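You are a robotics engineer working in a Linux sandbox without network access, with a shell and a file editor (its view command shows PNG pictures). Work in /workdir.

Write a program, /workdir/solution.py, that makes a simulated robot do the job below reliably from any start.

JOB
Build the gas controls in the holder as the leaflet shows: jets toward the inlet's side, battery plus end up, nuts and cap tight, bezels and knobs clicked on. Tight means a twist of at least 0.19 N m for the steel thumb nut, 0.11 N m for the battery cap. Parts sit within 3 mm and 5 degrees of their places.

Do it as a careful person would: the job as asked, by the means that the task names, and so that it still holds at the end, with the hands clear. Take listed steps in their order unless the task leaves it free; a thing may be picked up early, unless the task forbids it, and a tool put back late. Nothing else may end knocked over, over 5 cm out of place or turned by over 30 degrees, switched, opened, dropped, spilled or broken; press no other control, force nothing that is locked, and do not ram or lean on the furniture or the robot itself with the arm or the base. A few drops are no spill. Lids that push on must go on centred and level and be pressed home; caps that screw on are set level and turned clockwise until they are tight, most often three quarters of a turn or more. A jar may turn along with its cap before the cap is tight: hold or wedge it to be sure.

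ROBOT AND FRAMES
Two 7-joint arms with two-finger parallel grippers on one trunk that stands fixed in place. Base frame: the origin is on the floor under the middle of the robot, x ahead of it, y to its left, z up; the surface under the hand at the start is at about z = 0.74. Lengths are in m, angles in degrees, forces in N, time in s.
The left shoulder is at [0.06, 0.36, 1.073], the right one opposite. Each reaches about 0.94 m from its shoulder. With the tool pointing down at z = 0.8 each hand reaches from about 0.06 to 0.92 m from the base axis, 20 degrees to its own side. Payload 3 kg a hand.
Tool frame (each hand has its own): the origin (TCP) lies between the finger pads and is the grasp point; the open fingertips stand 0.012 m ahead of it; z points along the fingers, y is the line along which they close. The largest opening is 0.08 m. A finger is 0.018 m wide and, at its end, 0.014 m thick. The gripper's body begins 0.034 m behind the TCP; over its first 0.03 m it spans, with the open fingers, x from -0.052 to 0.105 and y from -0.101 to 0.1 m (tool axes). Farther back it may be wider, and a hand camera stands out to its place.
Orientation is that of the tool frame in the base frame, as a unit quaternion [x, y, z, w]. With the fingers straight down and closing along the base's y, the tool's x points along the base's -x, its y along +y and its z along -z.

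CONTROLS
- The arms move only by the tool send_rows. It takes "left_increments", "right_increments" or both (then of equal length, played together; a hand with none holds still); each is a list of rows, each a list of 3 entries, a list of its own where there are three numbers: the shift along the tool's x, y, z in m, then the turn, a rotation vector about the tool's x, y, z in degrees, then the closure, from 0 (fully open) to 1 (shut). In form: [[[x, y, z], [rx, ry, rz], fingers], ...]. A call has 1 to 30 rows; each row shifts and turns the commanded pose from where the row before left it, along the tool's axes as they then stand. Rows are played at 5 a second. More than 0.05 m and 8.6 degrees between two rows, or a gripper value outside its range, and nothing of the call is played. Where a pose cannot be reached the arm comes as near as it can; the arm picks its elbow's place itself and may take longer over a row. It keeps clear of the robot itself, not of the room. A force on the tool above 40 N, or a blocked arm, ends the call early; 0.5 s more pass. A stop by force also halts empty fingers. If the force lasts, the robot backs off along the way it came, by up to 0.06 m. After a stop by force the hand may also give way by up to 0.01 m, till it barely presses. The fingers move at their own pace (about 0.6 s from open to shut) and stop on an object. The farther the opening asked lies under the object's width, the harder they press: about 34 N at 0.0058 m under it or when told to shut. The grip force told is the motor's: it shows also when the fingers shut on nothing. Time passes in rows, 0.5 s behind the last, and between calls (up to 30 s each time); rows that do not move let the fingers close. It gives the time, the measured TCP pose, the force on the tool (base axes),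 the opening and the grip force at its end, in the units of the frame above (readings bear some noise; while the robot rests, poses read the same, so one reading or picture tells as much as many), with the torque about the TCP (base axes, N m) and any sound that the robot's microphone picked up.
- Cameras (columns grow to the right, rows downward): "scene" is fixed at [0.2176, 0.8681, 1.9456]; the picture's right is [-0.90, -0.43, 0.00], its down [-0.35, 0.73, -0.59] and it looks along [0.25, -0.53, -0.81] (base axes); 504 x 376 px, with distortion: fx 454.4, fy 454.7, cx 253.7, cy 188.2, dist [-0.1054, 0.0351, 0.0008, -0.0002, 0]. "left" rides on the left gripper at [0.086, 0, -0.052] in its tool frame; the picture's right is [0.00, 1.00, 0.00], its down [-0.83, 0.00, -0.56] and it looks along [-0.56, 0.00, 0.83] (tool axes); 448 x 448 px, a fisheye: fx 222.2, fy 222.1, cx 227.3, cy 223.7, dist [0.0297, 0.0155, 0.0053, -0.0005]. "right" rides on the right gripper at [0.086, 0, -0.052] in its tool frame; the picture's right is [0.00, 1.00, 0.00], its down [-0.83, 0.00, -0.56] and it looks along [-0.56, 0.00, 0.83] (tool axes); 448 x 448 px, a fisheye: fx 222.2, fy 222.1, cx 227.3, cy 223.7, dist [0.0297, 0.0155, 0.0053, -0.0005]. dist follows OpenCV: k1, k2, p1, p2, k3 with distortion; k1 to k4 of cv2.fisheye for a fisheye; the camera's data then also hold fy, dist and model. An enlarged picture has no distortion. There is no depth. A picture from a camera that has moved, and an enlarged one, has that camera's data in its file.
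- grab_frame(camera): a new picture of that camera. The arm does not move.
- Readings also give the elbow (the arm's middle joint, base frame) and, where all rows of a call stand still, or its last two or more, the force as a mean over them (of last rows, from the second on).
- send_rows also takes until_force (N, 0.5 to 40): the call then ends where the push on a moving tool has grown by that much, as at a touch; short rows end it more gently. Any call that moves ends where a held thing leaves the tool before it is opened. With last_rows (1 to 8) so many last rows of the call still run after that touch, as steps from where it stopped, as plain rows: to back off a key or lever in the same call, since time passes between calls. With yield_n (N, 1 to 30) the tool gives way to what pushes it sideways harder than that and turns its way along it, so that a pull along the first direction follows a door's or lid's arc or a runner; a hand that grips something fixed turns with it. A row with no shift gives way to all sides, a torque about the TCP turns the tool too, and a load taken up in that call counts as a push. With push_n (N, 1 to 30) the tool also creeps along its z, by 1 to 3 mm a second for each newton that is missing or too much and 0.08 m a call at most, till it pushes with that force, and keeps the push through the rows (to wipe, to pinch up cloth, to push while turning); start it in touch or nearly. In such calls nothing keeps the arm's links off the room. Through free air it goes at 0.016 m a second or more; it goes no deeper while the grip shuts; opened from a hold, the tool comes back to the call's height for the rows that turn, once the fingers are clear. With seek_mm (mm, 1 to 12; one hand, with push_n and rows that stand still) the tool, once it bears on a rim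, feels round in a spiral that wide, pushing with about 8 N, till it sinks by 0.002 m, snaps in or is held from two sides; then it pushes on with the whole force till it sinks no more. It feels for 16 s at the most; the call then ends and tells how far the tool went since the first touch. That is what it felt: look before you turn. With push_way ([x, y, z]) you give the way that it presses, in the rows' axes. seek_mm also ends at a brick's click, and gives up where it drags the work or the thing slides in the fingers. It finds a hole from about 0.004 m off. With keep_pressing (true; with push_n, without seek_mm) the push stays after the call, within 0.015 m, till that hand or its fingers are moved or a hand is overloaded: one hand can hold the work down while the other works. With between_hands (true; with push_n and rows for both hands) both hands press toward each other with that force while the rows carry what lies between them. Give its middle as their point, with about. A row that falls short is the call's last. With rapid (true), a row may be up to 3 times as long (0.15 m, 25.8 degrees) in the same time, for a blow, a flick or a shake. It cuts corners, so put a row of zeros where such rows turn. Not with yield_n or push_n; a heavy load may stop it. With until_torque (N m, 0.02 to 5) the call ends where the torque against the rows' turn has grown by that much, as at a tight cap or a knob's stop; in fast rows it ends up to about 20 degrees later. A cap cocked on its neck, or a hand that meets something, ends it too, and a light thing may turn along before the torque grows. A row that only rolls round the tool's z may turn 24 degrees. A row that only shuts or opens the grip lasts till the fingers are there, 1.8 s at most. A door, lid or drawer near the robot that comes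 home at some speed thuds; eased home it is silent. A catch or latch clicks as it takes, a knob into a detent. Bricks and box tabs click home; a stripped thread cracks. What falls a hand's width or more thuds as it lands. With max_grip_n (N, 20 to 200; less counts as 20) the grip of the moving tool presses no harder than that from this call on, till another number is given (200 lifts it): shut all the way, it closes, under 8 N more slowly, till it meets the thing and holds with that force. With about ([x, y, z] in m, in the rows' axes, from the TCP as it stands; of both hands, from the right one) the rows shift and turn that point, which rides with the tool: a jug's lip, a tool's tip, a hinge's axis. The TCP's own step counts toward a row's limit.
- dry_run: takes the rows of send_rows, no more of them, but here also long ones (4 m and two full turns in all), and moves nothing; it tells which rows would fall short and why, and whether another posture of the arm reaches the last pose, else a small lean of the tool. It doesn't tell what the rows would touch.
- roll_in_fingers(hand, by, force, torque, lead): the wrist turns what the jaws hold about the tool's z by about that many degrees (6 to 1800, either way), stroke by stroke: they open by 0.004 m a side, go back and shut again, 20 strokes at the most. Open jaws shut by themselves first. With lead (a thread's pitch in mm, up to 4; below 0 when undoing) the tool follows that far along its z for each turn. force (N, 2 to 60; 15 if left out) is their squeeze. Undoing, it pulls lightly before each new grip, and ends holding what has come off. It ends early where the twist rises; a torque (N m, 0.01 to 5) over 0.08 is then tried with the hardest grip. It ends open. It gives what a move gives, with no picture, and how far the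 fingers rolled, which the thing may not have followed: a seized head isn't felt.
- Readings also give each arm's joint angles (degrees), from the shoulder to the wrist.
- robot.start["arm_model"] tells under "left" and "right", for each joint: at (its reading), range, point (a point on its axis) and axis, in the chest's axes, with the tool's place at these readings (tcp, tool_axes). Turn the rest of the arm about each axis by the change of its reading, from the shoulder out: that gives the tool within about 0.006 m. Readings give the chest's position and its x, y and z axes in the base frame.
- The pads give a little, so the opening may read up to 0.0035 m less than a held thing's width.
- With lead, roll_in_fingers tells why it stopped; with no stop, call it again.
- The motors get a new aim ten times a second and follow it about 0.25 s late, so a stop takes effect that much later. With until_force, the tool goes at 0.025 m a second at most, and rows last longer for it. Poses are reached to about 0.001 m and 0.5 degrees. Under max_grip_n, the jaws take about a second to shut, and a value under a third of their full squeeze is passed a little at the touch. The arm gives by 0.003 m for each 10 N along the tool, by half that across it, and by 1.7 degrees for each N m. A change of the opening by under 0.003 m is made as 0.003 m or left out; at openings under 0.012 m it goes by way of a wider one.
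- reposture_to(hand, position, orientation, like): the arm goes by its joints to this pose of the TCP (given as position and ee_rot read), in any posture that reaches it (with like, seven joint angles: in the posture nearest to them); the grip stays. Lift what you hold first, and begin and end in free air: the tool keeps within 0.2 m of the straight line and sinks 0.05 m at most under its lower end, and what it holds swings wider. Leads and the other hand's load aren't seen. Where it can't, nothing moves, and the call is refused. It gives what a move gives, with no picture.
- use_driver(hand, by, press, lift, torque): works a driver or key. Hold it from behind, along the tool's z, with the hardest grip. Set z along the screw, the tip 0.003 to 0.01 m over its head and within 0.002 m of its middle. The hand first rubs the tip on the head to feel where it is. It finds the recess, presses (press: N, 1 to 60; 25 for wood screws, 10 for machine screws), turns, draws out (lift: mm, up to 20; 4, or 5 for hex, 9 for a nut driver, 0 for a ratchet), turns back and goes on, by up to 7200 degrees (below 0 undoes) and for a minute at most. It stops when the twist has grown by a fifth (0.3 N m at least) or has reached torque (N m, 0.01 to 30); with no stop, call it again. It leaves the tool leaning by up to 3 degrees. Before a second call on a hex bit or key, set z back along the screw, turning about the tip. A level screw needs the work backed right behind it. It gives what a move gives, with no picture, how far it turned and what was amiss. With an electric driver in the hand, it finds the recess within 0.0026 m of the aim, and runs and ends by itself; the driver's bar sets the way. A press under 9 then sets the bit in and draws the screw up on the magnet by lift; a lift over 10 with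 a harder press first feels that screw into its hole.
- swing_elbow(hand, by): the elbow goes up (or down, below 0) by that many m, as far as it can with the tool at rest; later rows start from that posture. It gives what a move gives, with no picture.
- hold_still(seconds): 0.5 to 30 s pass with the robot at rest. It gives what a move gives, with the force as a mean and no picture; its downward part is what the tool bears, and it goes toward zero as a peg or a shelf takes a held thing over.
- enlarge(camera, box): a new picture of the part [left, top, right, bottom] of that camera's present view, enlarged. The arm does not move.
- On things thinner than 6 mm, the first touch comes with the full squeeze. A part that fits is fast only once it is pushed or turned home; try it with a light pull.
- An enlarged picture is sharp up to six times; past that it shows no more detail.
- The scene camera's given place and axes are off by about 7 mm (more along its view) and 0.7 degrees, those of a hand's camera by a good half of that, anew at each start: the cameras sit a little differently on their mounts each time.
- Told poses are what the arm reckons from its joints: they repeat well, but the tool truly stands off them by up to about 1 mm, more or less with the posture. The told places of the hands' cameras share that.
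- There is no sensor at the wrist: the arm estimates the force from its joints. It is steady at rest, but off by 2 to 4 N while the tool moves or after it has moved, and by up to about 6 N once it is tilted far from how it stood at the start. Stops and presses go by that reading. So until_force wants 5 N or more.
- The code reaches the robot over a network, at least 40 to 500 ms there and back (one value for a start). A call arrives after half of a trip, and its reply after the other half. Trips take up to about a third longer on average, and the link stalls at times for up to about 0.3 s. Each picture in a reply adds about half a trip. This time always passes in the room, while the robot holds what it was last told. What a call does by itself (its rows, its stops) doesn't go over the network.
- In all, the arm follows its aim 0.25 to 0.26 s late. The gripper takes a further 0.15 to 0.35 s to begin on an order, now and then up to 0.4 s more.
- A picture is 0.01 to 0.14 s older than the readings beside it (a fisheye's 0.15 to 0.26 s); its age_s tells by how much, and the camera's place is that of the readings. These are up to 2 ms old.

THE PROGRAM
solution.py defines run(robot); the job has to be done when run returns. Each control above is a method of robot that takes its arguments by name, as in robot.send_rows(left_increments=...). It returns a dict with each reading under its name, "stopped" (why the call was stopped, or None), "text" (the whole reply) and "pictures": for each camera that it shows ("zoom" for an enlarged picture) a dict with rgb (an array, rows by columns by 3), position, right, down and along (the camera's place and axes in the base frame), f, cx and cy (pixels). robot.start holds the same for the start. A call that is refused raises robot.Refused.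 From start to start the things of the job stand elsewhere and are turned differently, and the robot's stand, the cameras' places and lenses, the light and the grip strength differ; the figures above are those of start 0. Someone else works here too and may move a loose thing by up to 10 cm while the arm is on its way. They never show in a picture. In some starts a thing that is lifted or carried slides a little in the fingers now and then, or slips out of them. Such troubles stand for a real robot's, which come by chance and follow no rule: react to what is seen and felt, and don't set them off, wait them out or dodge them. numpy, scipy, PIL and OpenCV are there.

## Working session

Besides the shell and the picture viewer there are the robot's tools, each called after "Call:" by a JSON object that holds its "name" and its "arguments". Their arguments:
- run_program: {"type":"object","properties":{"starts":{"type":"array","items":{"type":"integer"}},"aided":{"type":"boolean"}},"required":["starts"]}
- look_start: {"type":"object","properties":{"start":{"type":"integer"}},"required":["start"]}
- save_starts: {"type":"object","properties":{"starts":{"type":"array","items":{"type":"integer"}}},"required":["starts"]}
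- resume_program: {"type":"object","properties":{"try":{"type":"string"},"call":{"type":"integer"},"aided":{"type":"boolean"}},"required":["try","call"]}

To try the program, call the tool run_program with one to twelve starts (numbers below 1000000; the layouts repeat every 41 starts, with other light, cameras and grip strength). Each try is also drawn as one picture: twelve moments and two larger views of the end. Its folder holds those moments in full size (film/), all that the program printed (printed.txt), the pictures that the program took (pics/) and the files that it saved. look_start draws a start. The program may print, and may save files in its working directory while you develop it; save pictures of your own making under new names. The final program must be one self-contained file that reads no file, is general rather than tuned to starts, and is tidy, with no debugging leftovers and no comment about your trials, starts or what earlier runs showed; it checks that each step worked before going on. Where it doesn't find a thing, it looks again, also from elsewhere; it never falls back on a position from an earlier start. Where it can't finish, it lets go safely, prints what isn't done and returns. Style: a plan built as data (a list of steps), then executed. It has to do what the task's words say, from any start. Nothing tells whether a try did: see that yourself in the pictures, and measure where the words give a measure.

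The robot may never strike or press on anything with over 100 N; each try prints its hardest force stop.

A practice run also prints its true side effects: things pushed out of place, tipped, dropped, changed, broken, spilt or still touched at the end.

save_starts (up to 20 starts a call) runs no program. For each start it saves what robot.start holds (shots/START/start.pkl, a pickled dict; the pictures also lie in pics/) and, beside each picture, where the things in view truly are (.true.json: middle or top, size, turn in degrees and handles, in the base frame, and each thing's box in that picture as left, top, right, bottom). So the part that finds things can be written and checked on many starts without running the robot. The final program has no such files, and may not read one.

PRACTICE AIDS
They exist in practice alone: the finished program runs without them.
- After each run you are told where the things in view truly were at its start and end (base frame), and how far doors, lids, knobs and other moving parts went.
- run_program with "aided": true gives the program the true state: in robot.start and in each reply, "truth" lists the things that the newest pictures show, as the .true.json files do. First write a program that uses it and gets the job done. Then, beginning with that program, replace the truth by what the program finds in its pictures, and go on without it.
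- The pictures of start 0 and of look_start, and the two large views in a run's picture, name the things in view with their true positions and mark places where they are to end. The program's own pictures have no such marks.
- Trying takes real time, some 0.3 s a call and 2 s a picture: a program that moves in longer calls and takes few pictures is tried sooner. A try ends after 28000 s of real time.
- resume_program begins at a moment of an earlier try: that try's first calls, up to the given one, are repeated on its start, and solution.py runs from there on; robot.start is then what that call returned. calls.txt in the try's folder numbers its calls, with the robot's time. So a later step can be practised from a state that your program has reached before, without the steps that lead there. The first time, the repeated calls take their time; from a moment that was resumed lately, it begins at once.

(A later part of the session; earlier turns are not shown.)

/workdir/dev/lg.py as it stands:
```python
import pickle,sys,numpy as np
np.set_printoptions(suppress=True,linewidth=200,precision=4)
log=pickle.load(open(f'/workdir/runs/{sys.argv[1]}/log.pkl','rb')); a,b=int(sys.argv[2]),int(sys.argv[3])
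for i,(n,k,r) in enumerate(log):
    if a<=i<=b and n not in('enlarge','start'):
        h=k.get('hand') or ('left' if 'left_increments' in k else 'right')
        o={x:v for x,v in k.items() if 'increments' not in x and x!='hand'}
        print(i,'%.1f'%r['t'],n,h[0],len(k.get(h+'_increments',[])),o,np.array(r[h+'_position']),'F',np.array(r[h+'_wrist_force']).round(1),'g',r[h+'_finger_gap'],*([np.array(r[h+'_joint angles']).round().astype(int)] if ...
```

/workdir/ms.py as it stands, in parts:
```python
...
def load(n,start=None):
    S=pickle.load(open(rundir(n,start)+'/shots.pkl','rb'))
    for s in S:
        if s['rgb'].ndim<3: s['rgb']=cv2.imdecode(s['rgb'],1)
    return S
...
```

```bash
cd /workdir && grep -n "" runs/028_start4/full.txt | tail -50 | cut -c1-260; ./py dev/lg.py 028_start4 755 800 q t | cut -c1-330
```

```text
215:775 aim [-0.12  0.1  -0.22] mm [0. 0. 0.] deg sup 0.90
216:777 TROUBLE ['advance', 'fit_in', 'take', 'measure', 'views_from', 'travel', 'move']
217:bezel 2: the right hand did not get there (out of reach)
218:MARK 777 t 2570
219:== 777 fit bezel 2 right cost 5.9 from [ 0.758 -0.318  0.756] tilt 36 hold [ 0.   0.  16.5] slant 0.0 yaw -56 lean 36 -> [0.588 0.161 0.836] yaw 90 lean 0
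220:785 aim [-0.11 -0.13  0.13] mm [0. 0. 0.] deg sup 0.82
221:787 TROUBLE ['advance', 'fit_in', 'take', 'measure', 'views_from', 'travel', 'move']
222:bezel 2: the right hand did not get there (out of reach)
223:MARK 787 t 2584
224:== 787 fit bezel 2 right cost 5.9 from [ 0.758 -0.318  0.756] tilt 36 hold [ 0.   0.  16.5] slant 0.0 yaw -56 lean 36 -> [0.588 0.161 0.836] yaw 90 lean 0
225:796 aim [ 0.01  0.01 -0.19] mm [0. 0. 0.] deg sup 0.88
226:798 TROUBLE ['advance', 'fit_in', 'take', 'measure', 'views_from', 'travel', 'move']
227:Traceback (most recent call last):
228:  File "solution.py", line 2161, in g
229:    try: return f(*a)
230:                ~^^^^
231:  File "solution.py", line 1856, in advance
232:    return self.fit_in(step, best)
233:           ~~~~~~~~~~~^^^^^^^^^^^^
234:  File "solution.py", line 1899, in fit_in
235:    self.take(arm, hold)
236:    ~~~~~~~~~^^^^^^^^^^^
237:  File "solution.py", line 1633, in take
238:    if not self.measure(arm, thing, planned):
239:           ~~~~~~~~~~~~^^^^^^^^^^^^^^^^^^^^^
240:  File "solution.py", line 1612, in measure
241:    views = self.views_from(arm, stops[::-1] if leaving else stops, point, min(thing.shape.radius + 0.012, 0.13))
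242:  File "solution.py", line 1604, in views_from
243:    self.travel(arm, stop)
244:    ~~~~~~~~~~~^^^^^^^^^^^
245:  File "solution.py", line 1458, in travel
246:    arm.move(*plan_route(arm, goal, self.others(arm.held and arm.held.thing)))
247:    ~~~~~~~~^^^^^^^^^^^^^^^^^^^^^^^^^^^^^^^^^^^^^^^^^^^^^^^^^^^^^^^^^^^^^^^^^^
248:  File "solution.py", line 1010, in move
249:    raise Trouble(f"the {self.hand} hand did not get there ({stopped or 'out of reach'})")
250:<run_path>.Trouble: the right hand did not get there (out of reach)
251:
252:During handling of the above exception, another exception occurred:
253:
254:Traceback (most recent call last):
255:  File "solution.py", line 2176, in run
256:    if not b.carry_out(step): print('FAILED', step.name, file=out); break
257:           ~~~~~~~~~~~^^^^^^
258:  File "solution.py", line 1830, in carry_out
259:    self.advance(step)
260:    ~~~~~~~~~~~~^^^^^^
261:  File "solution.py", line 2164, in g
262:    if len(DEV['troubles']) - DEV['base'] >= 4: raise SystemError('too many troubles')
263:                                                ^^^^^^^^^^^^^^^^^^^^^^^^^^^^^^^^^^^^^^
264:SystemError: too many troubles
755 1784.1 send_rows r 22 {'until_force': 28} [0.5895 0.2417 0.8467] F [-0.6 -1.4  3.5] g 0.0149 [-116  -75  139   38   41   75  -52] stopped in row 19 (right hand): the force on the tool changed by as much as was asked; the commanded pose now lies on the row's line, as far along as the tool got t: 1784.1
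left_position: [0.3576, 0.519, 1.1003]
left_ee_rot: [-0.001, 1.0, 0.0, 0.002]
left_wrist_force: [0.1, 2.1, 0.4]
left_ft_torque: [-0.05, 0.08, 0.17]
left_finger_gap: 0.0338
left_grasp_force: 0.1
left_joint angles: [-20.6, -40.2, -6.6, 151.0, -4.4, 68.9, -23.9]
left_elbow: [-0.076, 0.319, 1.367]
right_position: [0.5895, 0.2417, 0.8467]
right_ee_rot: [0.708, -0.706, 0.001, 0.001]
right_wrist_force: [-0.6, -1.4, 3.5]
right_ft_torque: [0.01, -0.05, 0.07]
right_finger_gap: 0.0149
right_grasp_force: 1.0
right_joint angles: [-116.5, -75.3, 139.2, 38.5, 40.7, 75.1, -51.5]
right_elbow: [0.2521, -0.0961, 1.093]
right joints allow a turn about the tool's z of: [170.0, -160.0]
chest position: [-0.0002, 0.0001, 1.0732]
chest axes: [[1.0, 0.0, 0.0001], [0.0, 1.0, 0.0], [-0.0001, 0.0, 1.0]]
heard: snap
stopped in row 19 (right hand): the force on the tool changed by as much as was asked; the commanded pose now lies on the row's line, as far along as the tool got
756 1785.9 send_rows r 6 {} [0.5895 0.2419 0.8805] F [-0.6 -0.2 -0.1] g 0.0146 [-116  -73  138   39   41   78  -52]  t: 1785.9
left_position: [0.3577, 0.5189, 1.1002]
left_ee_rot: [-0.001, 1.0, 0.0, 0.002]
left_wrist_force: [0.1, 2.0, 0.3]
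left_mean force: [0.09, 2.0, 0.38]
left_ft_torque: [-0.04, 0.09, 0.17]
left_finger_gap: 0.0338
left_grasp_force: 0.1
left_joint angles: [-20.6, -40.2, -6.6, 151.0, -4.4, 68.9, -23.9]
left_elbow: [-0.076, 0.319, 1.367]
right_position: [0.5895, 0.2419, 0.8805]
right_ee_rot: [0.708, -0.706, 0.001, -0.001]
right_wrist_force: [-0.6, -0.2, -0.1]
right_mean force: [-0.76, -0.25, -0.38]
right_ft_torque: [0.07, -0.28, 0.14]
right_finger_gap: 0.0146
right_grasp_force: 0.1
right_joint angles: [-116.0, -72.6, 138.1, 39.1, 40.6, 77.5, -51.6]
right_elbow: [0.2501, -0.096, 1.1089]
right joints allow a turn about the tool's z of: [170.0, -160.0]
chest position: [-0.0001, 0.0001, 1.0732]
chest axes: [[1.0, 0.0, 0.0], [0.0, 1.0, 0.0], [0.0, 0.0, 1.0]]
757 1787.8 send_rows r 5 {} [0.5896 0.2417 0.951 ] F [ 0.2 -0.3  0. ] g 0.0146 [-119  -71  137   30   40   86  -49]  t: 1787.8
left_position: [0.3577, 0.5189, 1.1002]
left_ee_rot: [-0.001, 1.0, 0.0, 0.002]
left_wrist_force: [0.0, 1.4, 0.5]
left_mean force: [0.15, 1.45, 0.51]
left_ft_torque: [0.02, 0.08, 0.16]
left_finger_gap: 0.0338
left_grasp_force: 0.1
left_joint angles: [-20.6, -40.2, -6.6, 151.0, -4.4, 68.9, -23.9]
left_elbow: [-0.076, 0.319, 1.367]
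right_position: [0.5896, 0.2417, 0.951]
right_ee_rot: [0.708, -0.706, 0.001, -0.001]
right_wrist_force: [0.2, -0.3, 0.0]
right_mean force: [-0.25, -0.2, 0.13]
right_ft_torque: [-0.03, -0.25, 0.14]
right_finger_gap: 0.0146
right_grasp_force: 0.0
right_joint angles: [-119.1, -70.9, 137.1, 30.2, 40.0, 86.2, -49.2]
right_elbow: [0.2638, -0.109, 1.12]
right joints allow a turn about the tool's z of: [170.0, -160.0]
chest position: [-0.0001, 0.0001, 1.0732]
chest axes: [[1.0, 0.0, 0.0], [0.0, 1.0, 0.0], [0.0, 0.0, 1.0]]
758 1789.1 swing_elbow r 0 {'by': 0.2} [0.5895 0.2418 0.9511] F [ 0.   0.7 -1.1] g 0.0146 [-123  -67  155   32   23   83  -46]  t: 1789.1
left_position: [0.3576, 0.5189, 1.1002]
left_ee_rot: [-0.001, 1.0, 0.0, 0.002]
left_wrist_force: [-0.2, 1.2, -0.2]
left_ft_torque: [0.02, 0.02, 0.16]
left_finger_gap: 0.0338
left_grasp_force: 0.2
left_joint angles: [-20.6, -40.2, -6.6, 151.0, -4.4, 68.9, -23.9]
left_elbow: [-0.076, 0.319, 1.367]
right_position: [0.5895, 0.2418, 0.9511]
right_ee_rot: [0.708, -0.706, 0.001, -0.001]
right_wrist_force: [0.0, 0.7, -1.1]
right_ft_torque: [0.12, -0.17, 0.06]
right_finger_gap: 0.0146
right_grasp_force: 0.2
right_joint angles: [-123.2, -67.2, 154.6, 32.1, 23.3, 83.3, -46.5]
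right_elbow: [0.265, -0.111, 1.1271]
right hand out of reach, approached as far as the arm can: row 1
chest position: [-0.0, 0.0001, 1.0732]
chest axes: [[1.0, 0.0, -0.0001], [0.0, 1.0, 0.0], [0.0001, 0.0, 1.0]]
759 1790.5 send_rows r 4 {} [0.5891 0.2416 0.9524] F [-0.8 -0.6 -1.1] g 0.0146 [-123  -67  154   32   23   84  -46]  t: 1790.5
left_position: [0.3577, 0.5189, 1.1002]
left_ee_rot: [-0.001, 1.0, 0.0, 0.002]
left_wrist_force: [-0.3, 1.3, -0.1]
left_mean force: [-0.33, 1.24, -0.15]
left_ft_torque: [0.02, 0.01, 0.16]
left_finger_gap: 0.0338
left_grasp_force: 0.1
left_joint angles: [-20.6, -40.2, -6.6, 151.0, -4.4, 68.9, -23.9]
left_elbow: [-0.076, 0.319, 1.367]
right_position: [0.5891, 0.2416, 0.9524]
right_ee_rot: [-0.705, 0.71, -0.001, 0.001]
right_wrist_force: [-0.8, -0.6, -1.1]
right_mean force: [-0.83, -0.16, -0.95]
right_ft_torque: [0.15, -0.21, 0.12]
right_finger_gap: 0.0146
right_grasp_force: 0.0
right_joint angles: [-123.1, -67.2, 154.4, 32.1, 23.4, 83.5, -46.0]
right_elbow: [0.265, -0.111, 1.1271]
right joints allow a turn about the tool's z of: [160.0, -160.0]
chest position: [-0.0001, 0.0001, 1.0732]
chest axes: [[1.0, 0.0, 0.0], [0.0, 1.0, 0.0], [0.0, 0.0, 1.0]]
761 1792.6 send_rows r 6 {} [0.5885 0.161  0.8868] F [0.1 0.6 0.5] g 0.0146 [-108  -55  139   74   36   64  -62]  t: 1792.6
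left_position: [0.3576, 0.5189, 1.1002]
left_ee_rot: [-0.001, 1.0, 0.0, 0.002]
left_wrist_force: [-0.5, 2.4, 0.3]
left_mean force: [-0.5, 2.42, 0.25]
left_ft_torque: [-0.11, -0.07, 0.09]
left_finger_gap: 0.0338
left_grasp_force: 0.0
left_joint angles: [-20.6, -40.2, -6.6, 151.0, -4.4, 68.9, -23.9]
left_elbow: [-0.076, 0.319, 1.367]
right_position: [0.5885, 0.161, 0.8868]
right_ee_rot: [-0.705, 0.71, -0.001, -0.001]
right_wrist_force: [0.1, 0.6, 0.5]
right_mean force: [0.14, 0.59, 0.14]
right_ft_torque: [0.07, -0.21, 0.12]
right_finger_gap: 0.0146
right_grasp_force: 0.1
right_joint angles: [-108.0, -54.8, 139.4, 74.3, 36.3, 63.8, -61.9]
right_elbow: [0.2019, -0.097, 1.204]
right joints allow a turn about the tool's z of: [190.0, -150.0]
chest position: [-0.0001, 0.0001, 1.0732]
chest axes: [[1.0, 0.0, 0.0], [0.0, 1.0, 0.0], [0.0, 0.0, 1.0]]
762 1793.7 swing_elbow r 0 {'by': 0.2} [0.5886 0.1609 0.8867] F [0.4 0.1 0.4] g 0.0146 [-118  -50  155   75   22   60  -56]  t: 1793.7
left_position: [0.3577, 0.5188, 1.1003]
left_ee_rot: [-0.001, 1.0, 0.0, 0.002]
left_wrist_force: [-0.6, 1.6, -0.4]
left_ft_torque: [-0.06, -0.1, 0.04]
left_finger_gap: 0.0338
left_grasp_force: 0.1
left_joint angles: [-20.6, -40.2, -6.6, 151.0, -4.4, 68.9, -23.9]
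left_elbow: [-0.076, 0.319, 1.367]
right_position: [0.5886, 0.1609, 0.8867]
right_ee_rot: [-0.705, 0.71, -0.001, -0.001]
right_wrist_force: [0.4, 0.1, 0.4]
right_ft_torque: [0.09, 0.02, 0.22]
right_finger_gap: 0.0146
right_grasp_force: 0.0
right_joint angles: [-117.8, -49.6, 155.1, 75.3, 21.6, 59.8, -55.5]
right_elbow: [0.2259, -0.121, 1.2208]
right hand out of reach, approached as far as the arm can: row 1
chest position: [-0.0, 0.0, 1.0732]
chest axes: [[1.0, 0.0, 0.0], [0.0, 1.0, 0.0001], [0.0, -0.0001, 1.0]]
763 1795.1 send_rows r 4 {} [0.589  0.1619 0.8868] F [ 0.5 -0.7  0.3] g 0.0146 [-118  -50  155   75   22   60  -56]  t: 1795.1
left_position: [0.3577, 0.5189, 1.1002]
left_ee_rot: [-0.001, 1.0, 0.0, 0.002]
left_wrist_force: [-0.7, 1.7, -0.4]
left_mean force: [-0.7, 1.7, -0.35]
left_ft_torque: [-0.07, -0.11, 0.03]
left_finger_gap: 0.0338
left_grasp_force: 0.1
left_joint angles: [-20.6, -40.2, -6.6, 151.0, -4.4, 68.9, -23.9]
left_elbow: [-0.076, 0.319, 1.367]
right_position: [0.589, 0.1619, 0.8868]
right_ee_rot: [0.708, -0.707, 0.001, 0.0]
right_wrist_force: [0.5, -0.7, 0.3]
right_mean force: [0.51, -0.54, 0.25]
right_ft_torque: [0.25, 0.03, -0.01]
right_finger_gap: 0.0146
right_grasp_force: 0.0
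right_joint angles: [-117.9, -49.8, 155.1, 74.9, 21.7, 60.0, -56.0]
right_elbow: [0.2261, -0.1201, 1.22]
right joints allow a turn about the tool's z of: [190.0, -150.0]
chest position: [-0.0001, 0.0001, 1.0732]
chest axes: [[1.0, 0.0, 0.0], [0.0, 1.0, 0.0], [0.0, 0.0, 1.0]]
765 1802.3 send_rows r 29 {} [ 0.7516 -0.4245  0.8935] F [-0.2  0.3  0. ] g 0.0626 [-164  -83   98   51   94  121   24]  t: 1802.3
left_position: [0.3575, 0.519, 1.1003]
left_ee_rot: [-0.002, 1.0, 0.0, 0.002]
left_wrist_force: [0.9, 1.3, 0.2]
left_ft_torque: [0.01, 0.03, 0.09]
left_finger_gap: 0.0338
left_grasp_force: 0.1
left_joint angles: [-20.6, -40.2, -6.6, 151.0, -4.5, 68.9, -23.9]
left_elbow: [-0.076, 0.319, 1.367]
right_position: [0.7516, -0.4245, 0.8935]
right_ee_rot: [0.427, 0.851, 0.151, -0.266]
right_wrist_force: [-0.2, 0.3, 0.0]
right_ft_torque: [0.1, -0.25, -0.12]
right_finger_gap: 0.0626
right_grasp_force: 0.2
right_joint angles: [-163.6, -82.6, 98.1, 50.6, 94.4, 121.1, 23.9]
right_elbow: [0.385, -0.3489, 1.1021]
right hand out of reach, approached as far as the arm can: row 24 (row 24: joint 1 at its end (1 is at the shoulder); short by 0.012 m and 3.0 degrees)
right joints allow a turn about the tool's z of: [90.0, -230.0]
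chest position: [-0.0001, 0.0, 1.0732]
chest axes: [[1.0, 0.0001, 0.0], [-0.0001, 1.0, 0.0001], [0.0, -0.0001, 1.0]]
766 1803.3 send_rows r 5 {} [ 0.7514 -0.4266  0.872 ] F [-0.8  0.2  0.1] g 0.0626 [-164  -88   91   51  103  123   24]  t: 1803.3
left_position: [0.3576, 0.5189, 1.1003]
left_ee_rot: [-0.001, 1.0, 0.0, 0.002]
left_wrist_force: [-1.5, 1.9, 0.6]
left_ft_torque: [-0.02, -0.23, 0.11]
left_finger_gap: 0.0338
left_grasp_force: 0.1
left_joint angles: [-20.6, -40.2, -6.6, 151.0, -4.4, 68.9, -23.9]
left_elbow: [-0.076, 0.319, 1.367]
right_position: [0.7514, -0.4266, 0.872]
right_ee_rot: [0.432, 0.848, 0.149, -0.268]
right_wrist_force: [-0.8, 0.2, 0.1]
right_ft_torque: [0.11, -0.26, 0.01]
right_finger_gap: 0.0626
right_grasp_force: 0.1
right_joint angles: [-163.5, -88.4, 90.8, 50.7, 103.4, 123.2, 24.5]
right_elbow: [0.3862, -0.3491, 1.081]
right hand out of reach, approached as far as the arm can: row 1 (row 1: joint 1 at its end (1 is at the shoulder); short by 0.016 m and 1.0 degrees)
right joints allow a turn about the tool's z of: [90.0, -230.0]
chest position: [-0.0002, 0.0001, 1.0732]
chest axes: [[1.0, 0.0, 0.0001], [0.0, 1.0, 0.0], [-0.0001, 0.0, 1.0]]
767 1809.7 send_rows r 28 {} [0.5863 0.2402 0.9528] F [0.1 1.3 0.3] g 0.0626 [-111  -84   85   34   91   97  -55]  t: 1809.7
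left_position: [0.358, 0.5192, 1.1001]
left_ee_rot: [-0.001, 1.0, 0.0, 0.002]
left_wrist_force: [0.0, 1.3, 0.0]
left_mean force: [0.08, 1.54, 0.04]
left_ft_torque: [-0.03, -0.02, 0.07]
left_finger_gap: 0.0338
left_grasp_force: 0.1
left_joint angles: [-20.6, -40.1, -6.6, 151.0, -4.5, 68.8, -23.9]
left_elbow: [-0.075, 0.3188, 1.3669]
right_position: [0.5863, 0.2402, 0.9528]
right_ee_rot: [0.708, -0.706, 0.001, -0.001]
right_wrist_force: [0.1, 1.3, 0.3]
right_mean force: [-0.04, 0.96, 0.17]
right_ft_torque: [-0.04, -0.15, 0.17]
right_finger_gap: 0.0626
right_grasp_force: 0.1
right_joint angles: [-111.0, -84.3, 85.3, 33.8, 90.7, 97.3, -55.2]
right_elbow: [0.249, -0.097, 1.1108]
right joints allow a turn about the tool's z of: [170.0, -160.0]
chest position: [-0.0001, 0.0001, 1.0732]
chest axes: [[1.0, 0.0, 0.0], [0.0, 1.0, 0.0], [0.0, 0.0, 1.0]]
768 1811.1 send_rows r 4 {} [0.5889 0.2407 0.9514] F [0.2 0.1 0.3] g 0.0626 [-116  -84   86   26   91   97  -52]  t: 1811.1
left_position: [0.358, 0.5191, 1.1001]
left_ee_rot: [-0.001, 1.0, 0.0, 0.002]
left_wrist_force: [-0.6, 2.1, 0.0]
left_mean force: [-0.51, 1.99, 0.01]
left_ft_torque: [-0.08, -0.04, 0.06]
left_finger_gap: 0.0338
left_grasp_force: 0.1
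left_joint angles: [-20.6, -40.1, -6.6, 151.0, -4.5, 68.8, -23.9]
left_elbow: [-0.075, 0.3188, 1.3669]
right_position: [0.5889, 0.2407, 0.9514]
right_ee_rot: [0.708, -0.706, -0.002, 0.001]
right_wrist_force: [0.2, 0.1, 0.3]
right_mean force: [0.04, 0.32, 0.08]
right_ft_torque: [0.19, -0.26, 0.01]
right_finger_gap: 0.0626
right_grasp_force: 0.1
right_joint angles: [-116.1, -84.0, 85.9, 25.5, 91.3, 97.3, -51.9]
right_elbow: [0.2721, -0.115, 1.1119]
right joints allow a turn about the tool's z of: [170.0, -150.0]
chest position: [-0.0001, 0.0001, 1.0732]
chest axes: [[1.0, 0.0, 0.0], [0.0, 1.0, 0.0], [0.0, 0.0, 1.0]]
769 1812.0 swing_elbow r 0 {'by': 0.2} [0.5889 0.2407 0.9514] F [0.3 0.2 0.3] g 0.0626 [-116  -84   86   26   91   97  -52]  t: 1812.0
< truncated lines 310-496 >
chest position: [-0.0001, 0.0001, 1.0732]
chest axes: [[1.0, 0.0, 0.0], [0.0, 1.0, 0.0], [0.0, 0.0, 1.0]]
780 1836.1 send_rows r 4 {} [0.5907 0.2408 0.9522] F [ 0.1  0.1 -0.5] g 0.0626 [-118  -85   81   23   96   98  -51]  t: 1836.1
left_position: [0.3575, 0.5193, 1.1002]
left_ee_rot: [-0.001, 1.0, 0.0, 0.002]
left_wrist_force: [-0.2, 2.3, -0.3]
left_mean force: [-0.1, 2.28, -0.34]
left_ft_torque: [-0.07, -0.02, 0.23]
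left_finger_gap: 0.0338
left_grasp_force: 0.0
left_joint angles: [-20.6, -40.2, -6.6, 151.0, -4.5, 68.9, -23.9]
left_elbow: [-0.0761, 0.3191, 1.367]
right_position: [0.5907, 0.2408, 0.9522]
right_ee_rot: [-0.706, 0.708, 0.001, 0.002]
right_wrist_force: [0.1, 0.1, -0.5]
right_mean force: [0.1, 0.05, -0.61]
right_ft_torque: [0.12, -0.11, 0.09]
right_finger_gap: 0.0626
right_grasp_force: 0.0
right_joint angles: [-117.6, -84.9, 81.4, 23.4, 95.9, 97.8, -50.7]
right_elbow: [0.2769, -0.12, 1.1127]
right joints allow a turn about the tool's z of: [170.0, -160.0]
chest position: [-0.0001, 0.0001, 1.0732]
chest axes: [[1.0, 0.0, 0.0], [0.0, 1.0, 0.0], [0.0, 0.0, 1.0]]
782 1838.4 send_rows r 6 {} [0.5899 0.1604 0.8865] F [0.7 0.6 0.2] g 0.0626 [-93 -85  93  71  84  88 -74]  t: 1838.4
left_position: [0.358, 0.5188, 1.1003]
left_ee_rot: [-0.001, 1.0, 0.0, 0.002]
left_wrist_force: [0.0, 2.5, 0.4]
left_mean force: [0.1, 2.61, 0.26]
left_ft_torque: [-0.09, 0.06, 0.15]
left_finger_gap: 0.0338
left_grasp_force: 0.1
left_joint angles: [-20.6, -40.2, -6.6, 151.0, -4.4, 68.8, -23.9]
left_elbow: [-0.0748, 0.3191, 1.367]
right_position: [0.5899, 0.1604, 0.8865]
right_ee_rot: [-0.706, 0.708, 0.0, 0.001]
right_wrist_force: [0.7, 0.6, 0.2]
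right_mean force: [0.55, 0.11, 0.05]
right_ft_torque: [0.26, -0.02, -0.05]
right_finger_gap: 0.0626
right_grasp_force: 0.1
right_joint angles: [-93.0, -85.2, 93.2, 71.2, 84.5, 88.4, -73.8]
right_elbow: [0.158, -0.049, 1.0949]
right joints allow a turn about the tool's z of: [190.0, -130.0]
chest position: [-0.0001, 0.0001, 1.0732]
chest axes: [[1.0, 0.0, 0.0], [0.0, 1.0, 0.0], [0.0, 0.0, 1.0]]
783 1840.5 swing_elbow r 0 {'by': 0.2} [0.5902 0.1606 0.8863] F [-1.  -1.1 -1. ] g 0.0626 [-118  -50  156   75   21   60  -56]  t: 1840.5
left_position: [0.3581, 0.5188, 1.1003]
left_ee_rot: [-0.001, 1.0, 0.0, 0.002]
left_wrist_force: [0.4, 2.8, -0.1]
left_ft_torque: [-0.14, 0.11, 0.17]
left_finger_gap: 0.0338
left_grasp_force: 0.0
left_joint angles: [-20.6, -40.1, -6.6, 151.0, -4.4, 68.8, -23.9]
left_elbow: [-0.0748, 0.3191, 1.367]
right_position: [0.5902, 0.1606, 0.8863]
right_ee_rot: [-0.706, 0.708, -0.001, 0.002]
right_wrist_force: [-1.0, -1.1, -1.0]
right_ft_torque: [0.01, -0.22, 0.12]
right_finger_gap: 0.0626
right_grasp_force: 0.1
right_joint angles: [-118.3, -49.6, 155.5, 75.3, 21.4, 59.5, -55.7]
right_elbow: [0.2268, -0.121, 1.2213]
right hand out of reach, approached as far as the arm can: row 1
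chest position: [-0.0, 0.0, 1.0732]
chest axes: [[1.0, 0.0, -0.0001], [0.0, 1.0, 0.0001], [0.0001, -0.0001, 1.0]]
784 1841.9 send_rows r 4 {} [0.5891 0.1611 0.8864] F [ 0.1  0.2 -0.4] g 0.0626 [-118  -50  156   75   22   60  -56]  t: 1841.9
left_position: [0.3577, 0.5191, 1.1003]
left_ee_rot: [-0.001, 1.0, 0.0, 0.002]
left_wrist_force: [0.1, 2.6, -0.3]
left_mean force: [0.13, 2.64, -0.34]
left_ft_torque: [-0.13, 0.05, 0.17]
left_finger_gap: 0.0338
left_grasp_force: 0.1
left_joint angles: [-20.6, -40.2, -6.6, 151.0, -4.5, 68.9, -23.9]
left_elbow: [-0.0758, 0.319, 1.3671]
right_position: [0.5891, 0.1611, 0.8864]
right_ee_rot: [-0.706, 0.708, 0.0, 0.001]
right_wrist_force: [0.1, 0.2, -0.4]
right_mean force: [0.03, 0.18, -0.48]
right_ft_torque: [0.11, -0.12, 0.09]
right_finger_gap: 0.0626
right_grasp_force: 0.0
right_joint angles: [-118.1, -49.5, 155.5, 75.4, 21.5, 59.5, -55.7]
right_elbow: [0.2259, -0.1211, 1.2211]
right joints allow a turn about the tool's z of: [190.0, -150.0]
chest position: [-0.0001, 0.0001, 1.0732]
chest axes: [[1.0, 0.0, 0.0], [0.0, 1.0, 0.0], [0.0, 0.0, 1.0]]
786 1849.2 send_rows r 29 {} [ 0.7505 -0.429   0.8919] F [-0.2  0.6 -0.7] g 0.0626 [-164  -88   89   50  104  125   25]  t: 1849.2
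left_position: [0.3577, 0.5192, 1.1003]
left_ee_rot: [-0.002, 1.0, 0.0, 0.002]
left_wrist_force: [-0.3, 1.7, 0.5]
left_ft_torque: [0.02, -0.01, 0.1]
left_finger_gap: 0.0338
left_grasp_force: 0.2
left_joint angles: [-20.6, -40.2, -6.6, 151.0, -4.5, 68.9, -23.9]
left_elbow: [-0.0758, 0.319, 1.3671]
right_position: [0.7505, -0.429, 0.8919]
right_ee_rot: [0.432, 0.847, 0.15, -0.27]
right_wrist_force: [-0.2, 0.6, -0.7]
right_ft_torque: [0.17, -0.2, 0.09]
right_finger_gap: 0.0626
right_grasp_force: 0.0
right_joint angles: [-164.0, -87.6, 88.9, 50.1, 104.4, 125.4, 25.1]
right_elbow: [0.3861, -0.3521, 1.0881]
right hand out of reach, approached as far as the arm can: row 24 (row 24: joint 1 at its end (1 is at the shoulder); short by 0.009 m and 2.0 degrees)
right joints allow a turn about the tool's z of: [90.0, -230.0]
chest position: [0.0001, 0.0, 1.0732]
chest axes: [[1.0, 0.0001, -0.0002], [-0.0001, 1.0, 0.0001], [0.0002, -0.0001, 1.0]]
787 1850.0 send_rows r 5 {} [ 0.7507 -0.4286  0.8766] F [-0.6  0.6  0.1] g 0.0626 [-164  -90   86   51  108  125   26]  t: 1850.0
left_position: [0.3576, 0.5191, 1.1003]
left_ee_rot: [-0.001, 1.0, 0.0, 0.002]
left_wrist_force: [-0.4, 1.5, 0.0]
left_ft_torque: [0.03, -0.01, 0.11]
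left_finger_gap: 0.0338
left_grasp_force: 0.1
left_joint angles: [-20.6, -40.2, -6.6, 151.0, -4.5, 68.9, -23.9]
left_elbow: [-0.0758, 0.319, 1.3671]
right_position: [0.7507, -0.4286, 0.8766]
right_ee_rot: [0.437, 0.846, 0.147, -0.269]
right_wrist_force: [-0.6, 0.6, 0.1]
right_ft_torque: [0.08, -0.19, -0.04]
right_finger_gap: 0.0626
right_grasp_force: 0.1
right_joint angles: [-163.6, -90.3, 86.5, 50.8, 107.8, 125.4, 25.5]
right_elbow: [0.386, -0.3499, 1.0769]
right hand out of reach, approached as far as the arm can: row 1 (row 1: joint 1 at its end (1 is at the shoulder); short by 0.02 m and 1.0 degrees)
right joints allow a turn about the tool's z of: [90.0, -230.0]
chest position: [-0.0002, 0.0002, 1.0732]
chest axes: [[1.0, 0.0, 0.0001], [0.0, 1.0, -0.0001], [-0.0001, 0.0001, 1.0]]
788 1856.5 send_rows r 28 {} [0.5865 0.24   0.9547] F [-0.5 -0.1 -0.6] g 0.0626 [-111  -83   89   34   87   96  -55]  t: 1856.5
left_position: [0.3576, 0.5191, 1.1003]
left_ee_rot: [-0.001, 1.0, 0.0, 0.002]
left_wrist_force: [0.0, 2.7, 0.5]
left_mean force: [-0.16, 2.7, 0.33]
left_ft_torque: [-0.06, -0.01, 0.02]
left_finger_gap: 0.0338
left_grasp_force: 0.2
left_joint angles: [-20.6, -40.2, -6.6, 151.0, -4.5, 68.9, -23.9]
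left_elbow: [-0.0758, 0.319, 1.3671]
right_position: [0.5865, 0.24, 0.9547]
right_ee_rot: [-0.707, 0.708, 0.003, 0.002]
right_wrist_force: [-0.5, -0.1, -0.6]
right_mean force: [-0.49, -0.04, -0.41]
right_ft_torque: [0.12, -0.13, 0.14]
right_finger_gap: 0.0626
right_grasp_force: 0.0
right_joint angles: [-110.7, -82.9, 89.0, 34.4, 87.1, 96.3, -55.2]
right_elbow: [0.2481, -0.096, 1.1139]
right joints allow a turn about the tool's z of: [170.0, -160.0]
chest position: [-0.0001, 0.0001, 1.0732]
chest axes: [[1.0, 0.0, 0.0], [0.0, 1.0, 0.0], [0.0, 0.0, 1.0]]
789 1858.0 send_rows r 4 {} [0.5886 0.2409 0.9518] F [-0.1  0.6  1.2] g 0.0626 [-118  -83   89   22   88   97  -50]  t: 1858.0
left_position: [0.3576, 0.5192, 1.1003]
left_ee_rot: [-0.001, 1.0, 0.0, 0.002]
left_wrist_force: [0.4, 2.9, 1.6]
left_mean force: [0.29, 2.51, 1.3]
left_ft_torque: [-0.09, 0.05, 0.14]
left_finger_gap: 0.0338
left_grasp_force: 0.2
left_joint angles: [-20.6, -40.2, -6.6, 151.0, -4.5, 68.9, -23.9]
left_elbow: [-0.0758, 0.319, 1.3671]
right_position: [0.5886, 0.2409, 0.9518]
right_ee_rot: [0.71, -0.705, 0.004, 0.0]
right_wrist_force: [-0.1, 0.6, 1.2]
right_mean force: [-0.15, 0.45, 0.62]
right_ft_torque: [0.05, -0.23, 0.11]
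right_finger_gap: 0.0626
right_grasp_force: 0.1
right_joint angles: [-118.2, -83.1, 89.4, 21.7, 87.7, 96.6, -50.4]
right_elbow: [0.2809, -0.1229, 1.112]
right joints allow a turn about the tool's z of: [40.0, 0.0]
chest position: [-0.0001, 0.0001, 1.0732]
chest axes: [[1.0, 0.0, 0.0], [0.0, 1.0, 0.0], [0.0, 0.0, 1.0]]
790 1858.8 swing_elbow r 0 {'by': 0.2} [0.5887 0.2408 0.9518] F [-0.2  0.5  1.2] g 0.0626 [-118  -83   89   22   88   97  -50]  t: 1858.8
left_position: [0.3577, 0.5192, 1.1003]
left_ee_rot: [-0.001, 1.0, 0.0, 0.002]
left_wrist_force: [0.5, 2.9, 1.7]
left_ft_torque: [-0.09, 0.05, 0.15]
left_finger_gap: 0.0338
left_grasp_force: 0.1
left_joint angles: [-20.6, -40.2, -6.6, 151.0, -4.5, 68.9, -23.9]
left_elbow: [-0.0758, 0.319, 1.3671]
right_position: [0.5887, 0.2408, 0.9518]
right_ee_rot: [0.71, -0.705, 0.004, 0.0]
right_wrist_force: [-0.2, 0.5, 1.2]
right_ft_torque: [0.05, -0.23, 0.09]
right_finger_gap: 0.0626
right_grasp_force: 0.0
right_joint angles: [-118.2, -83.1, 89.4, 21.7, 87.7, 96.6, -50.4]
right_elbow: [0.2809, -0.1229, 1.112]
right hand out of reach, approached as far as the arm can: row 1
chest position: [-0.0001, 0.0001, 1.0732]
chest axes: [[1.0, 0.0, 0.0], [0.0, 1.0, 0.0], [0.0, 0.0, 1.0]]
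791 1860.4 send_rows r 4 {} [0.5887 0.2414 0.9504] F [-0.3  0.4  0.4] g 0.0626 [-117  -83   90   24   88   96  -51]  t: 1860.4
left_position: [0.3577, 0.5191, 1.1003]
left_ee_rot: [-0.001, 1.0, 0.0, 0.002]
left_wrist_force: [0.6, 2.5, 1.0]
left_mean force: [0.53, 2.59, 1.09]
left_ft_torque: [-0.04, 0.08, 0.13]
left_finger_gap: 0.0338
left_grasp_force: 0.0
left_joint angles: [-20.6, -40.2, -6.6, 151.0, -4.5, 68.9, -23.9]
left_elbow: [-0.0758, 0.319, 1.3671]
right_position: [0.5887, 0.2414, 0.9504]
right_ee_rot: [-0.707, 0.708, 0.001, 0.0]
right_wrist_force: [-0.3, 0.4, 0.4]
right_mean force: [-0.35, 0.48, 0.44]
right_ft_torque: [-0.09, -0.14, -0.06]
right_finger_gap: 0.0626
right_grasp_force: 0.1
right_joint angles: [-117.1, -83.2, 89.6, 23.7, 87.8, 96.4, -50.8]
right_elbow: [0.2771, -0.118, 1.1109]
right joints allow a turn about the tool's z of: [0.0, 0.0]
chest position: [-0.0001, 0.0001, 1.0732]
chest axes: [[1.0, 0.0, 0.0], [0.0, 1.0, 0.0], [0.0, 0.0, 1.0]]
793 1862.5 send_rows r 6 {} [0.5891 0.1631 0.8855] F [-0.2  1.   0.6] g 0.0626 [-93 -86  92  70  86  89 -73]  t: 1862.5
left_position: [0.3577, 0.5191, 1.1003]
left_ee_rot: [-0.001, 1.0, 0.0, 0.002]
left_wrist_force: [-0.4, 2.0, 0.9]
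left_mean force: [-0.38, 2.05, 0.95]
left_ft_torque: [0.03, -0.08, 0.14]
left_finger_gap: 0.0338
left_grasp_force: 0.0
left_joint angles: [-20.6, -40.2, -6.6, 151.0, -4.5, 68.9, -23.9]
left_elbow: [-0.0758, 0.319, 1.3671]
right_position: [0.5891, 0.1631, 0.8855]
right_ee_rot: [-0.707, 0.708, 0.001, 0.0]
right_wrist_force: [-0.2, 1.0, 0.6]
right_mean force: [0.05, 0.61, 0.39]
right_ft_torque: [0.06, -0.32, 0.31]
right_finger_gap: 0.0626
right_grasp_force: 0.0
right_joint angles: [-93.2, -86.0, 92.3, 70.4, 85.6, 89.3, -73.4]
right_elbow: [0.16, -0.05, 1.0919]
right joints allow a turn about the tool's z of: [190.0, -130.0]
chest position: [-0.0001, 0.0001, 1.0732]
chest axes: [[1.0, 0.0, 0.0], [0.0, 1.0, 0.0], [0.0, 0.0, 1.0]]
794 1864.7 swing_elbow r 0 {'by': 0.2} [0.5893 0.1631 0.8859] F [ 0.2 -0.1 -0.9] g 0.0626 [-119  -50  157   75   20   60  -55]  t: 1864.7
left_position: [0.3578, 0.519, 1.1003]
left_ee_rot: [-0.001, 1.0, 0.0, 0.002]
left_wrist_force: [-0.9, 1.7, 0.6]
left_ft_torque: [0.05, -0.16, 0.14]
left_finger_gap: 0.0338
left_grasp_force: 0.1
left_joint angles: [-20.6, -40.2, -6.6, 151.0, -4.5, 68.9, -23.9]
left_elbow: [-0.0758, 0.319, 1.3671]
right_position: [0.5893, 0.1631, 0.8859]
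right_ee_rot: [-0.707, 0.708, 0.001, 0.001]
right_wrist_force: [0.2, -0.1, -0.9]
right_ft_torque: [0.05, -0.08, 0.07]
right_finger_gap: 0.0626
right_grasp_force: 0.0
right_joint angles: [-119.2, -49.6, 156.9, 74.7, 20.3, 59.7, -55.1]
right_elbow: [0.229, -0.1233, 1.2199]
right hand out of reach, approached as far as the arm can: row 1
chest position: [-0.0, 0.0, 1.0732]
chest axes: [[1.0, 0.0, -0.0001], [0.0, 1.0, 0.0001], [0.0001, -0.0001, 1.0]]
795 1866.1 send_rows r 4 {} [0.5885 0.1615 0.8865] F [ 0.7  0.6 -1.3] g 0.0626 [-119  -49  157   75   20   60  -55]  t: 1866.1
left_position: [0.3577, 0.5191, 1.1003]
left_ee_rot: [-0.001, 1.0, 0.0, 0.002]
left_wrist_force: [-1.1, 1.9, 0.6]
left_mean force: [-1.08, 1.85, 0.65]
left_ft_torque: [0.03, -0.17, 0.14]
left_finger_gap: 0.0338
left_grasp_force: 0.2
left_joint angles: [-20.6, -40.2, -6.6, 151.0, -4.5, 68.9, -23.9]
left_elbow: [-0.0758, 0.319, 1.3671]
right_position: [0.5885, 0.1615, 0.8865]
right_ee_rot: [-0.707, 0.708, 0.002, -0.001]
right_wrist_force: [0.7, 0.6, -1.3]
right_mean force: [0.82, 0.71, -1.12]
right_ft_torque: [0.07, -0.21, 0.17]
right_finger_gap: 0.0626
right_grasp_force: 0.1
right_joint angles: [-119.0, -49.3, 156.8, 75.2, 20.5, 59.6, -55.3]
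right_elbow: [0.229, -0.1231, 1.222]
right joints allow a turn about the tool's z of: [190.0, -150.0]
chest position: [-0.0001, 0.0001, 1.0732]
chest axes: [[1.0, 0.0, 0.0], [0.0, 1.0, 0.0], [0.0, 0.0, 1.0]]
797 1873.2 send_rows r 29 {} [ 0.7495 -0.4302  0.8929] F [-0.4  1.   0.2] g 0.0626 [-164  -87   89   51  104  125   25]  t: 1873.2
left_position: [0.3575, 0.5192, 1.1003]
left_ee_rot: [-0.002, 1.0, 0.0, 0.002]
left_wrist_force: [-1.2, 1.5, 0.2]
left_ft_torque: [0.03, -0.16, 0.11]
left_finger_gap: 0.0338
left_grasp_force: 0.1
left_joint angles: [-20.6, -40.2, -6.6, 151.0, -4.5, 68.9, -23.9]
left_elbow: [-0.0758, 0.319, 1.3671]
right_position: [0.7495, -0.4302, 0.8929]
right_ee_rot: [0.436, 0.846, 0.15, -0.269]
right_wrist_force: [-0.4, 1.0, 0.2]
right_ft_torque: [0.04, -0.39, 0.14]
right_finger_gap: 0.0626
right_grasp_force: 0.1
right_joint angles: [-163.6, -87.3, 89.2, 51.1, 103.8, 125.3, 25.0]
right_elbow: [0.3861, -0.3501, 1.0893]
right hand out of reach, approached as far as the arm can: row 24 (row 24: joint 1 at its end (1 is at the shoulder); short by 0.008 m and 2.0 degrees)
right joints allow a turn about the tool's z of: [90.0, -230.0]
chest position: [-0.0001, 0.0001, 1.0732]
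chest axes: [[1.0, 0.0002, 0.0], [-0.0002, 1.0, 0.0], [0.0, 0.0, 1.0]]
798 1874.0 send_rows r 5 {} [ 0.7505 -0.4309  0.8795] F [-0.4  0.8  0.4] g 0.0626 [-164  -88   90   50  104  124   25]  t: 1874.0
left_position: [0.3577, 0.5189, 1.1003]
left_ee_rot: [-0.001, 1.0, 0.0, 0.002]
left_wrist_force: [-0.8, 1.8, 0.5]
left_ft_torque: [0.0, -0.13, 0.14]
left_finger_gap: 0.0338
left_grasp_force: 0.0
left_joint angles: [-20.6, -40.2, -6.6, 151.0, -4.5, 68.9, -23.9]
left_elbow: [-0.0758, 0.319, 1.3671]
right_position: [0.7505, -0.4309, 0.8795]
right_ee_rot: [0.437, 0.846, 0.147, -0.269]
right_wrist_force: [-0.4, 0.8, 0.4]
right_ft_torque: [-0.1, -0.23, 0.09]
right_finger_gap: 0.0626
right_grasp_force: 0.1
right_joint angles: [-163.9, -88.2, 89.8, 50.4, 103.9, 124.1, 25.1]
right_elbow: [0.3861, -0.3518, 1.0829]
right hand out of reach, approached as far as the arm can: row 1 (row 1: joint 1 at its end (1 is at the shoulder); short by 0.023 m and 1.0 degrees)
right joints allow a turn about the tool's z of: [90.0, -230.0]
chest position: [-0.0001, 0.0001, 1.0732]
chest axes: [[1.0, 0.0, 0.0], [0.0, 1.0, 0.0], [0.0, 0.0, 1.0]]
```

```bash
cd /workdir && cat > dev/post.py <<'E'
import pickle,sys,glob,numpy as np
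for d in sorted(glob.glob('/workdir/runs/02[78]_start*')):
    try: log=pickle.load(open(d+'/log.pkl','rb'))
    except Exception as e: continue
    out=[]
    for h in('left','right'):
        q=[(i,np.array(r[h+'_joint angles'])) for i,(n,k,r) in enumerate(log) if h+'_joint angles' in r]
        big=[i for i,a in q if abs(a[2])>60]
        sw=sum(1 for n,k,r in log if n=='swing_elbow' and k['hand']==h)
        short=[i for i,(n,k,r) in enumerate(log) if n=='send_rows' and h+' hand out of reach' in r['text']]
        out.append(f'{h} q3>60: {len(big)} {big[:1]}..{big[-1:]} max {max(abs(a[2]) for i,a in q):.0f} swings {sw} short {short[:6]}')
    print(d[-12:],' | '.join(out))
E
./py dev/post.py
```

```text
/027_start14 left q3>60: 0 []..[] max 46 swings 2 short [] | right q3>60: 1 [577]..[577] max 63 swings 10 short []
/027_start24 left q3>60: 1 [222]..[222] max 65 swings 5 short [] | right q3>60: 0 []..[] max 55 swings 5 short []
/027_start27 left q3>60: 0 []..[] max 41 swings 3 short [] | right q3>60: 0 []..[] max 58 swings 8 short []
s/027_start8 left q3>60: 0 []..[] max 46 swings 3 short [] | right q3>60: 3 [53]..[55] max 68 swings 7 short []
s/028_start0 left q3>60: 0 []..[] max 54 swings 3 short [] | right q3>60: 3 [372]..[374] max 77 swings 7 short []
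/028_start11 left q3>60: 19 [319]..[937] max 128 swings 4 short [] | right q3>60: 7 [49]..[391] max 75 swings 18 short []
/028_start12 left q3>60: 0 []..[] max 57 swings 4 short [] | right q3>60: 3 [51]..[53] max 63 swings 12 short []
/028_start13 left q3>60: 0 []..[] max 40 swings 4 short [] | right q3>60: 4 [49]..[90] max 68 swings 10 short []
/028_start15 left q3>60: 0 []..[] max 44 swings 3 short [] | right q3>60: 558 [57]..[786] max 163 swings 60 short []
/028_start16 left q3>60: 3 [339]..[341] max 71 swings 7 short [] | right q3>60: 7 [295]..[303] max 77 swings 9 short []
s/028_start2 left q3>60: 0 []..[] max 40 swings 2 short [] | right q3>60: 1 [51]..[51] max 75 swings 9 short []
s/028_start3 left q3>60: 11 [328]..[553] max 81 swings 6 short [] | right q3>60: 0 []..[] max 60 swings 7 short [293, 294, 295]
s/028_start4 left q3>60: 0 []..[] max 44 swings 4 short [] | right q3>60: 283 [312]..[798] max 163 swings 50 short [765, 766, 776, 777, 786, 787]
s/028_start6 left q3>60: 0 []..[] max 57 swings 7 short [] | right q3>60: 6 [284]..[478] max 72 swings 13 short [560, 561, 678]
s/028_start7 left q3>60: 0 []..[] max 52 swings 7 short [] | right q3>60: 62 [51]..[749] max 162 swings 22 short []
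s/028_start9 left q3>60: 0 []..[] max 33 swings 0 short [] | right q3>60: 3 [49]..[51] max 62 swings 10 short []
```

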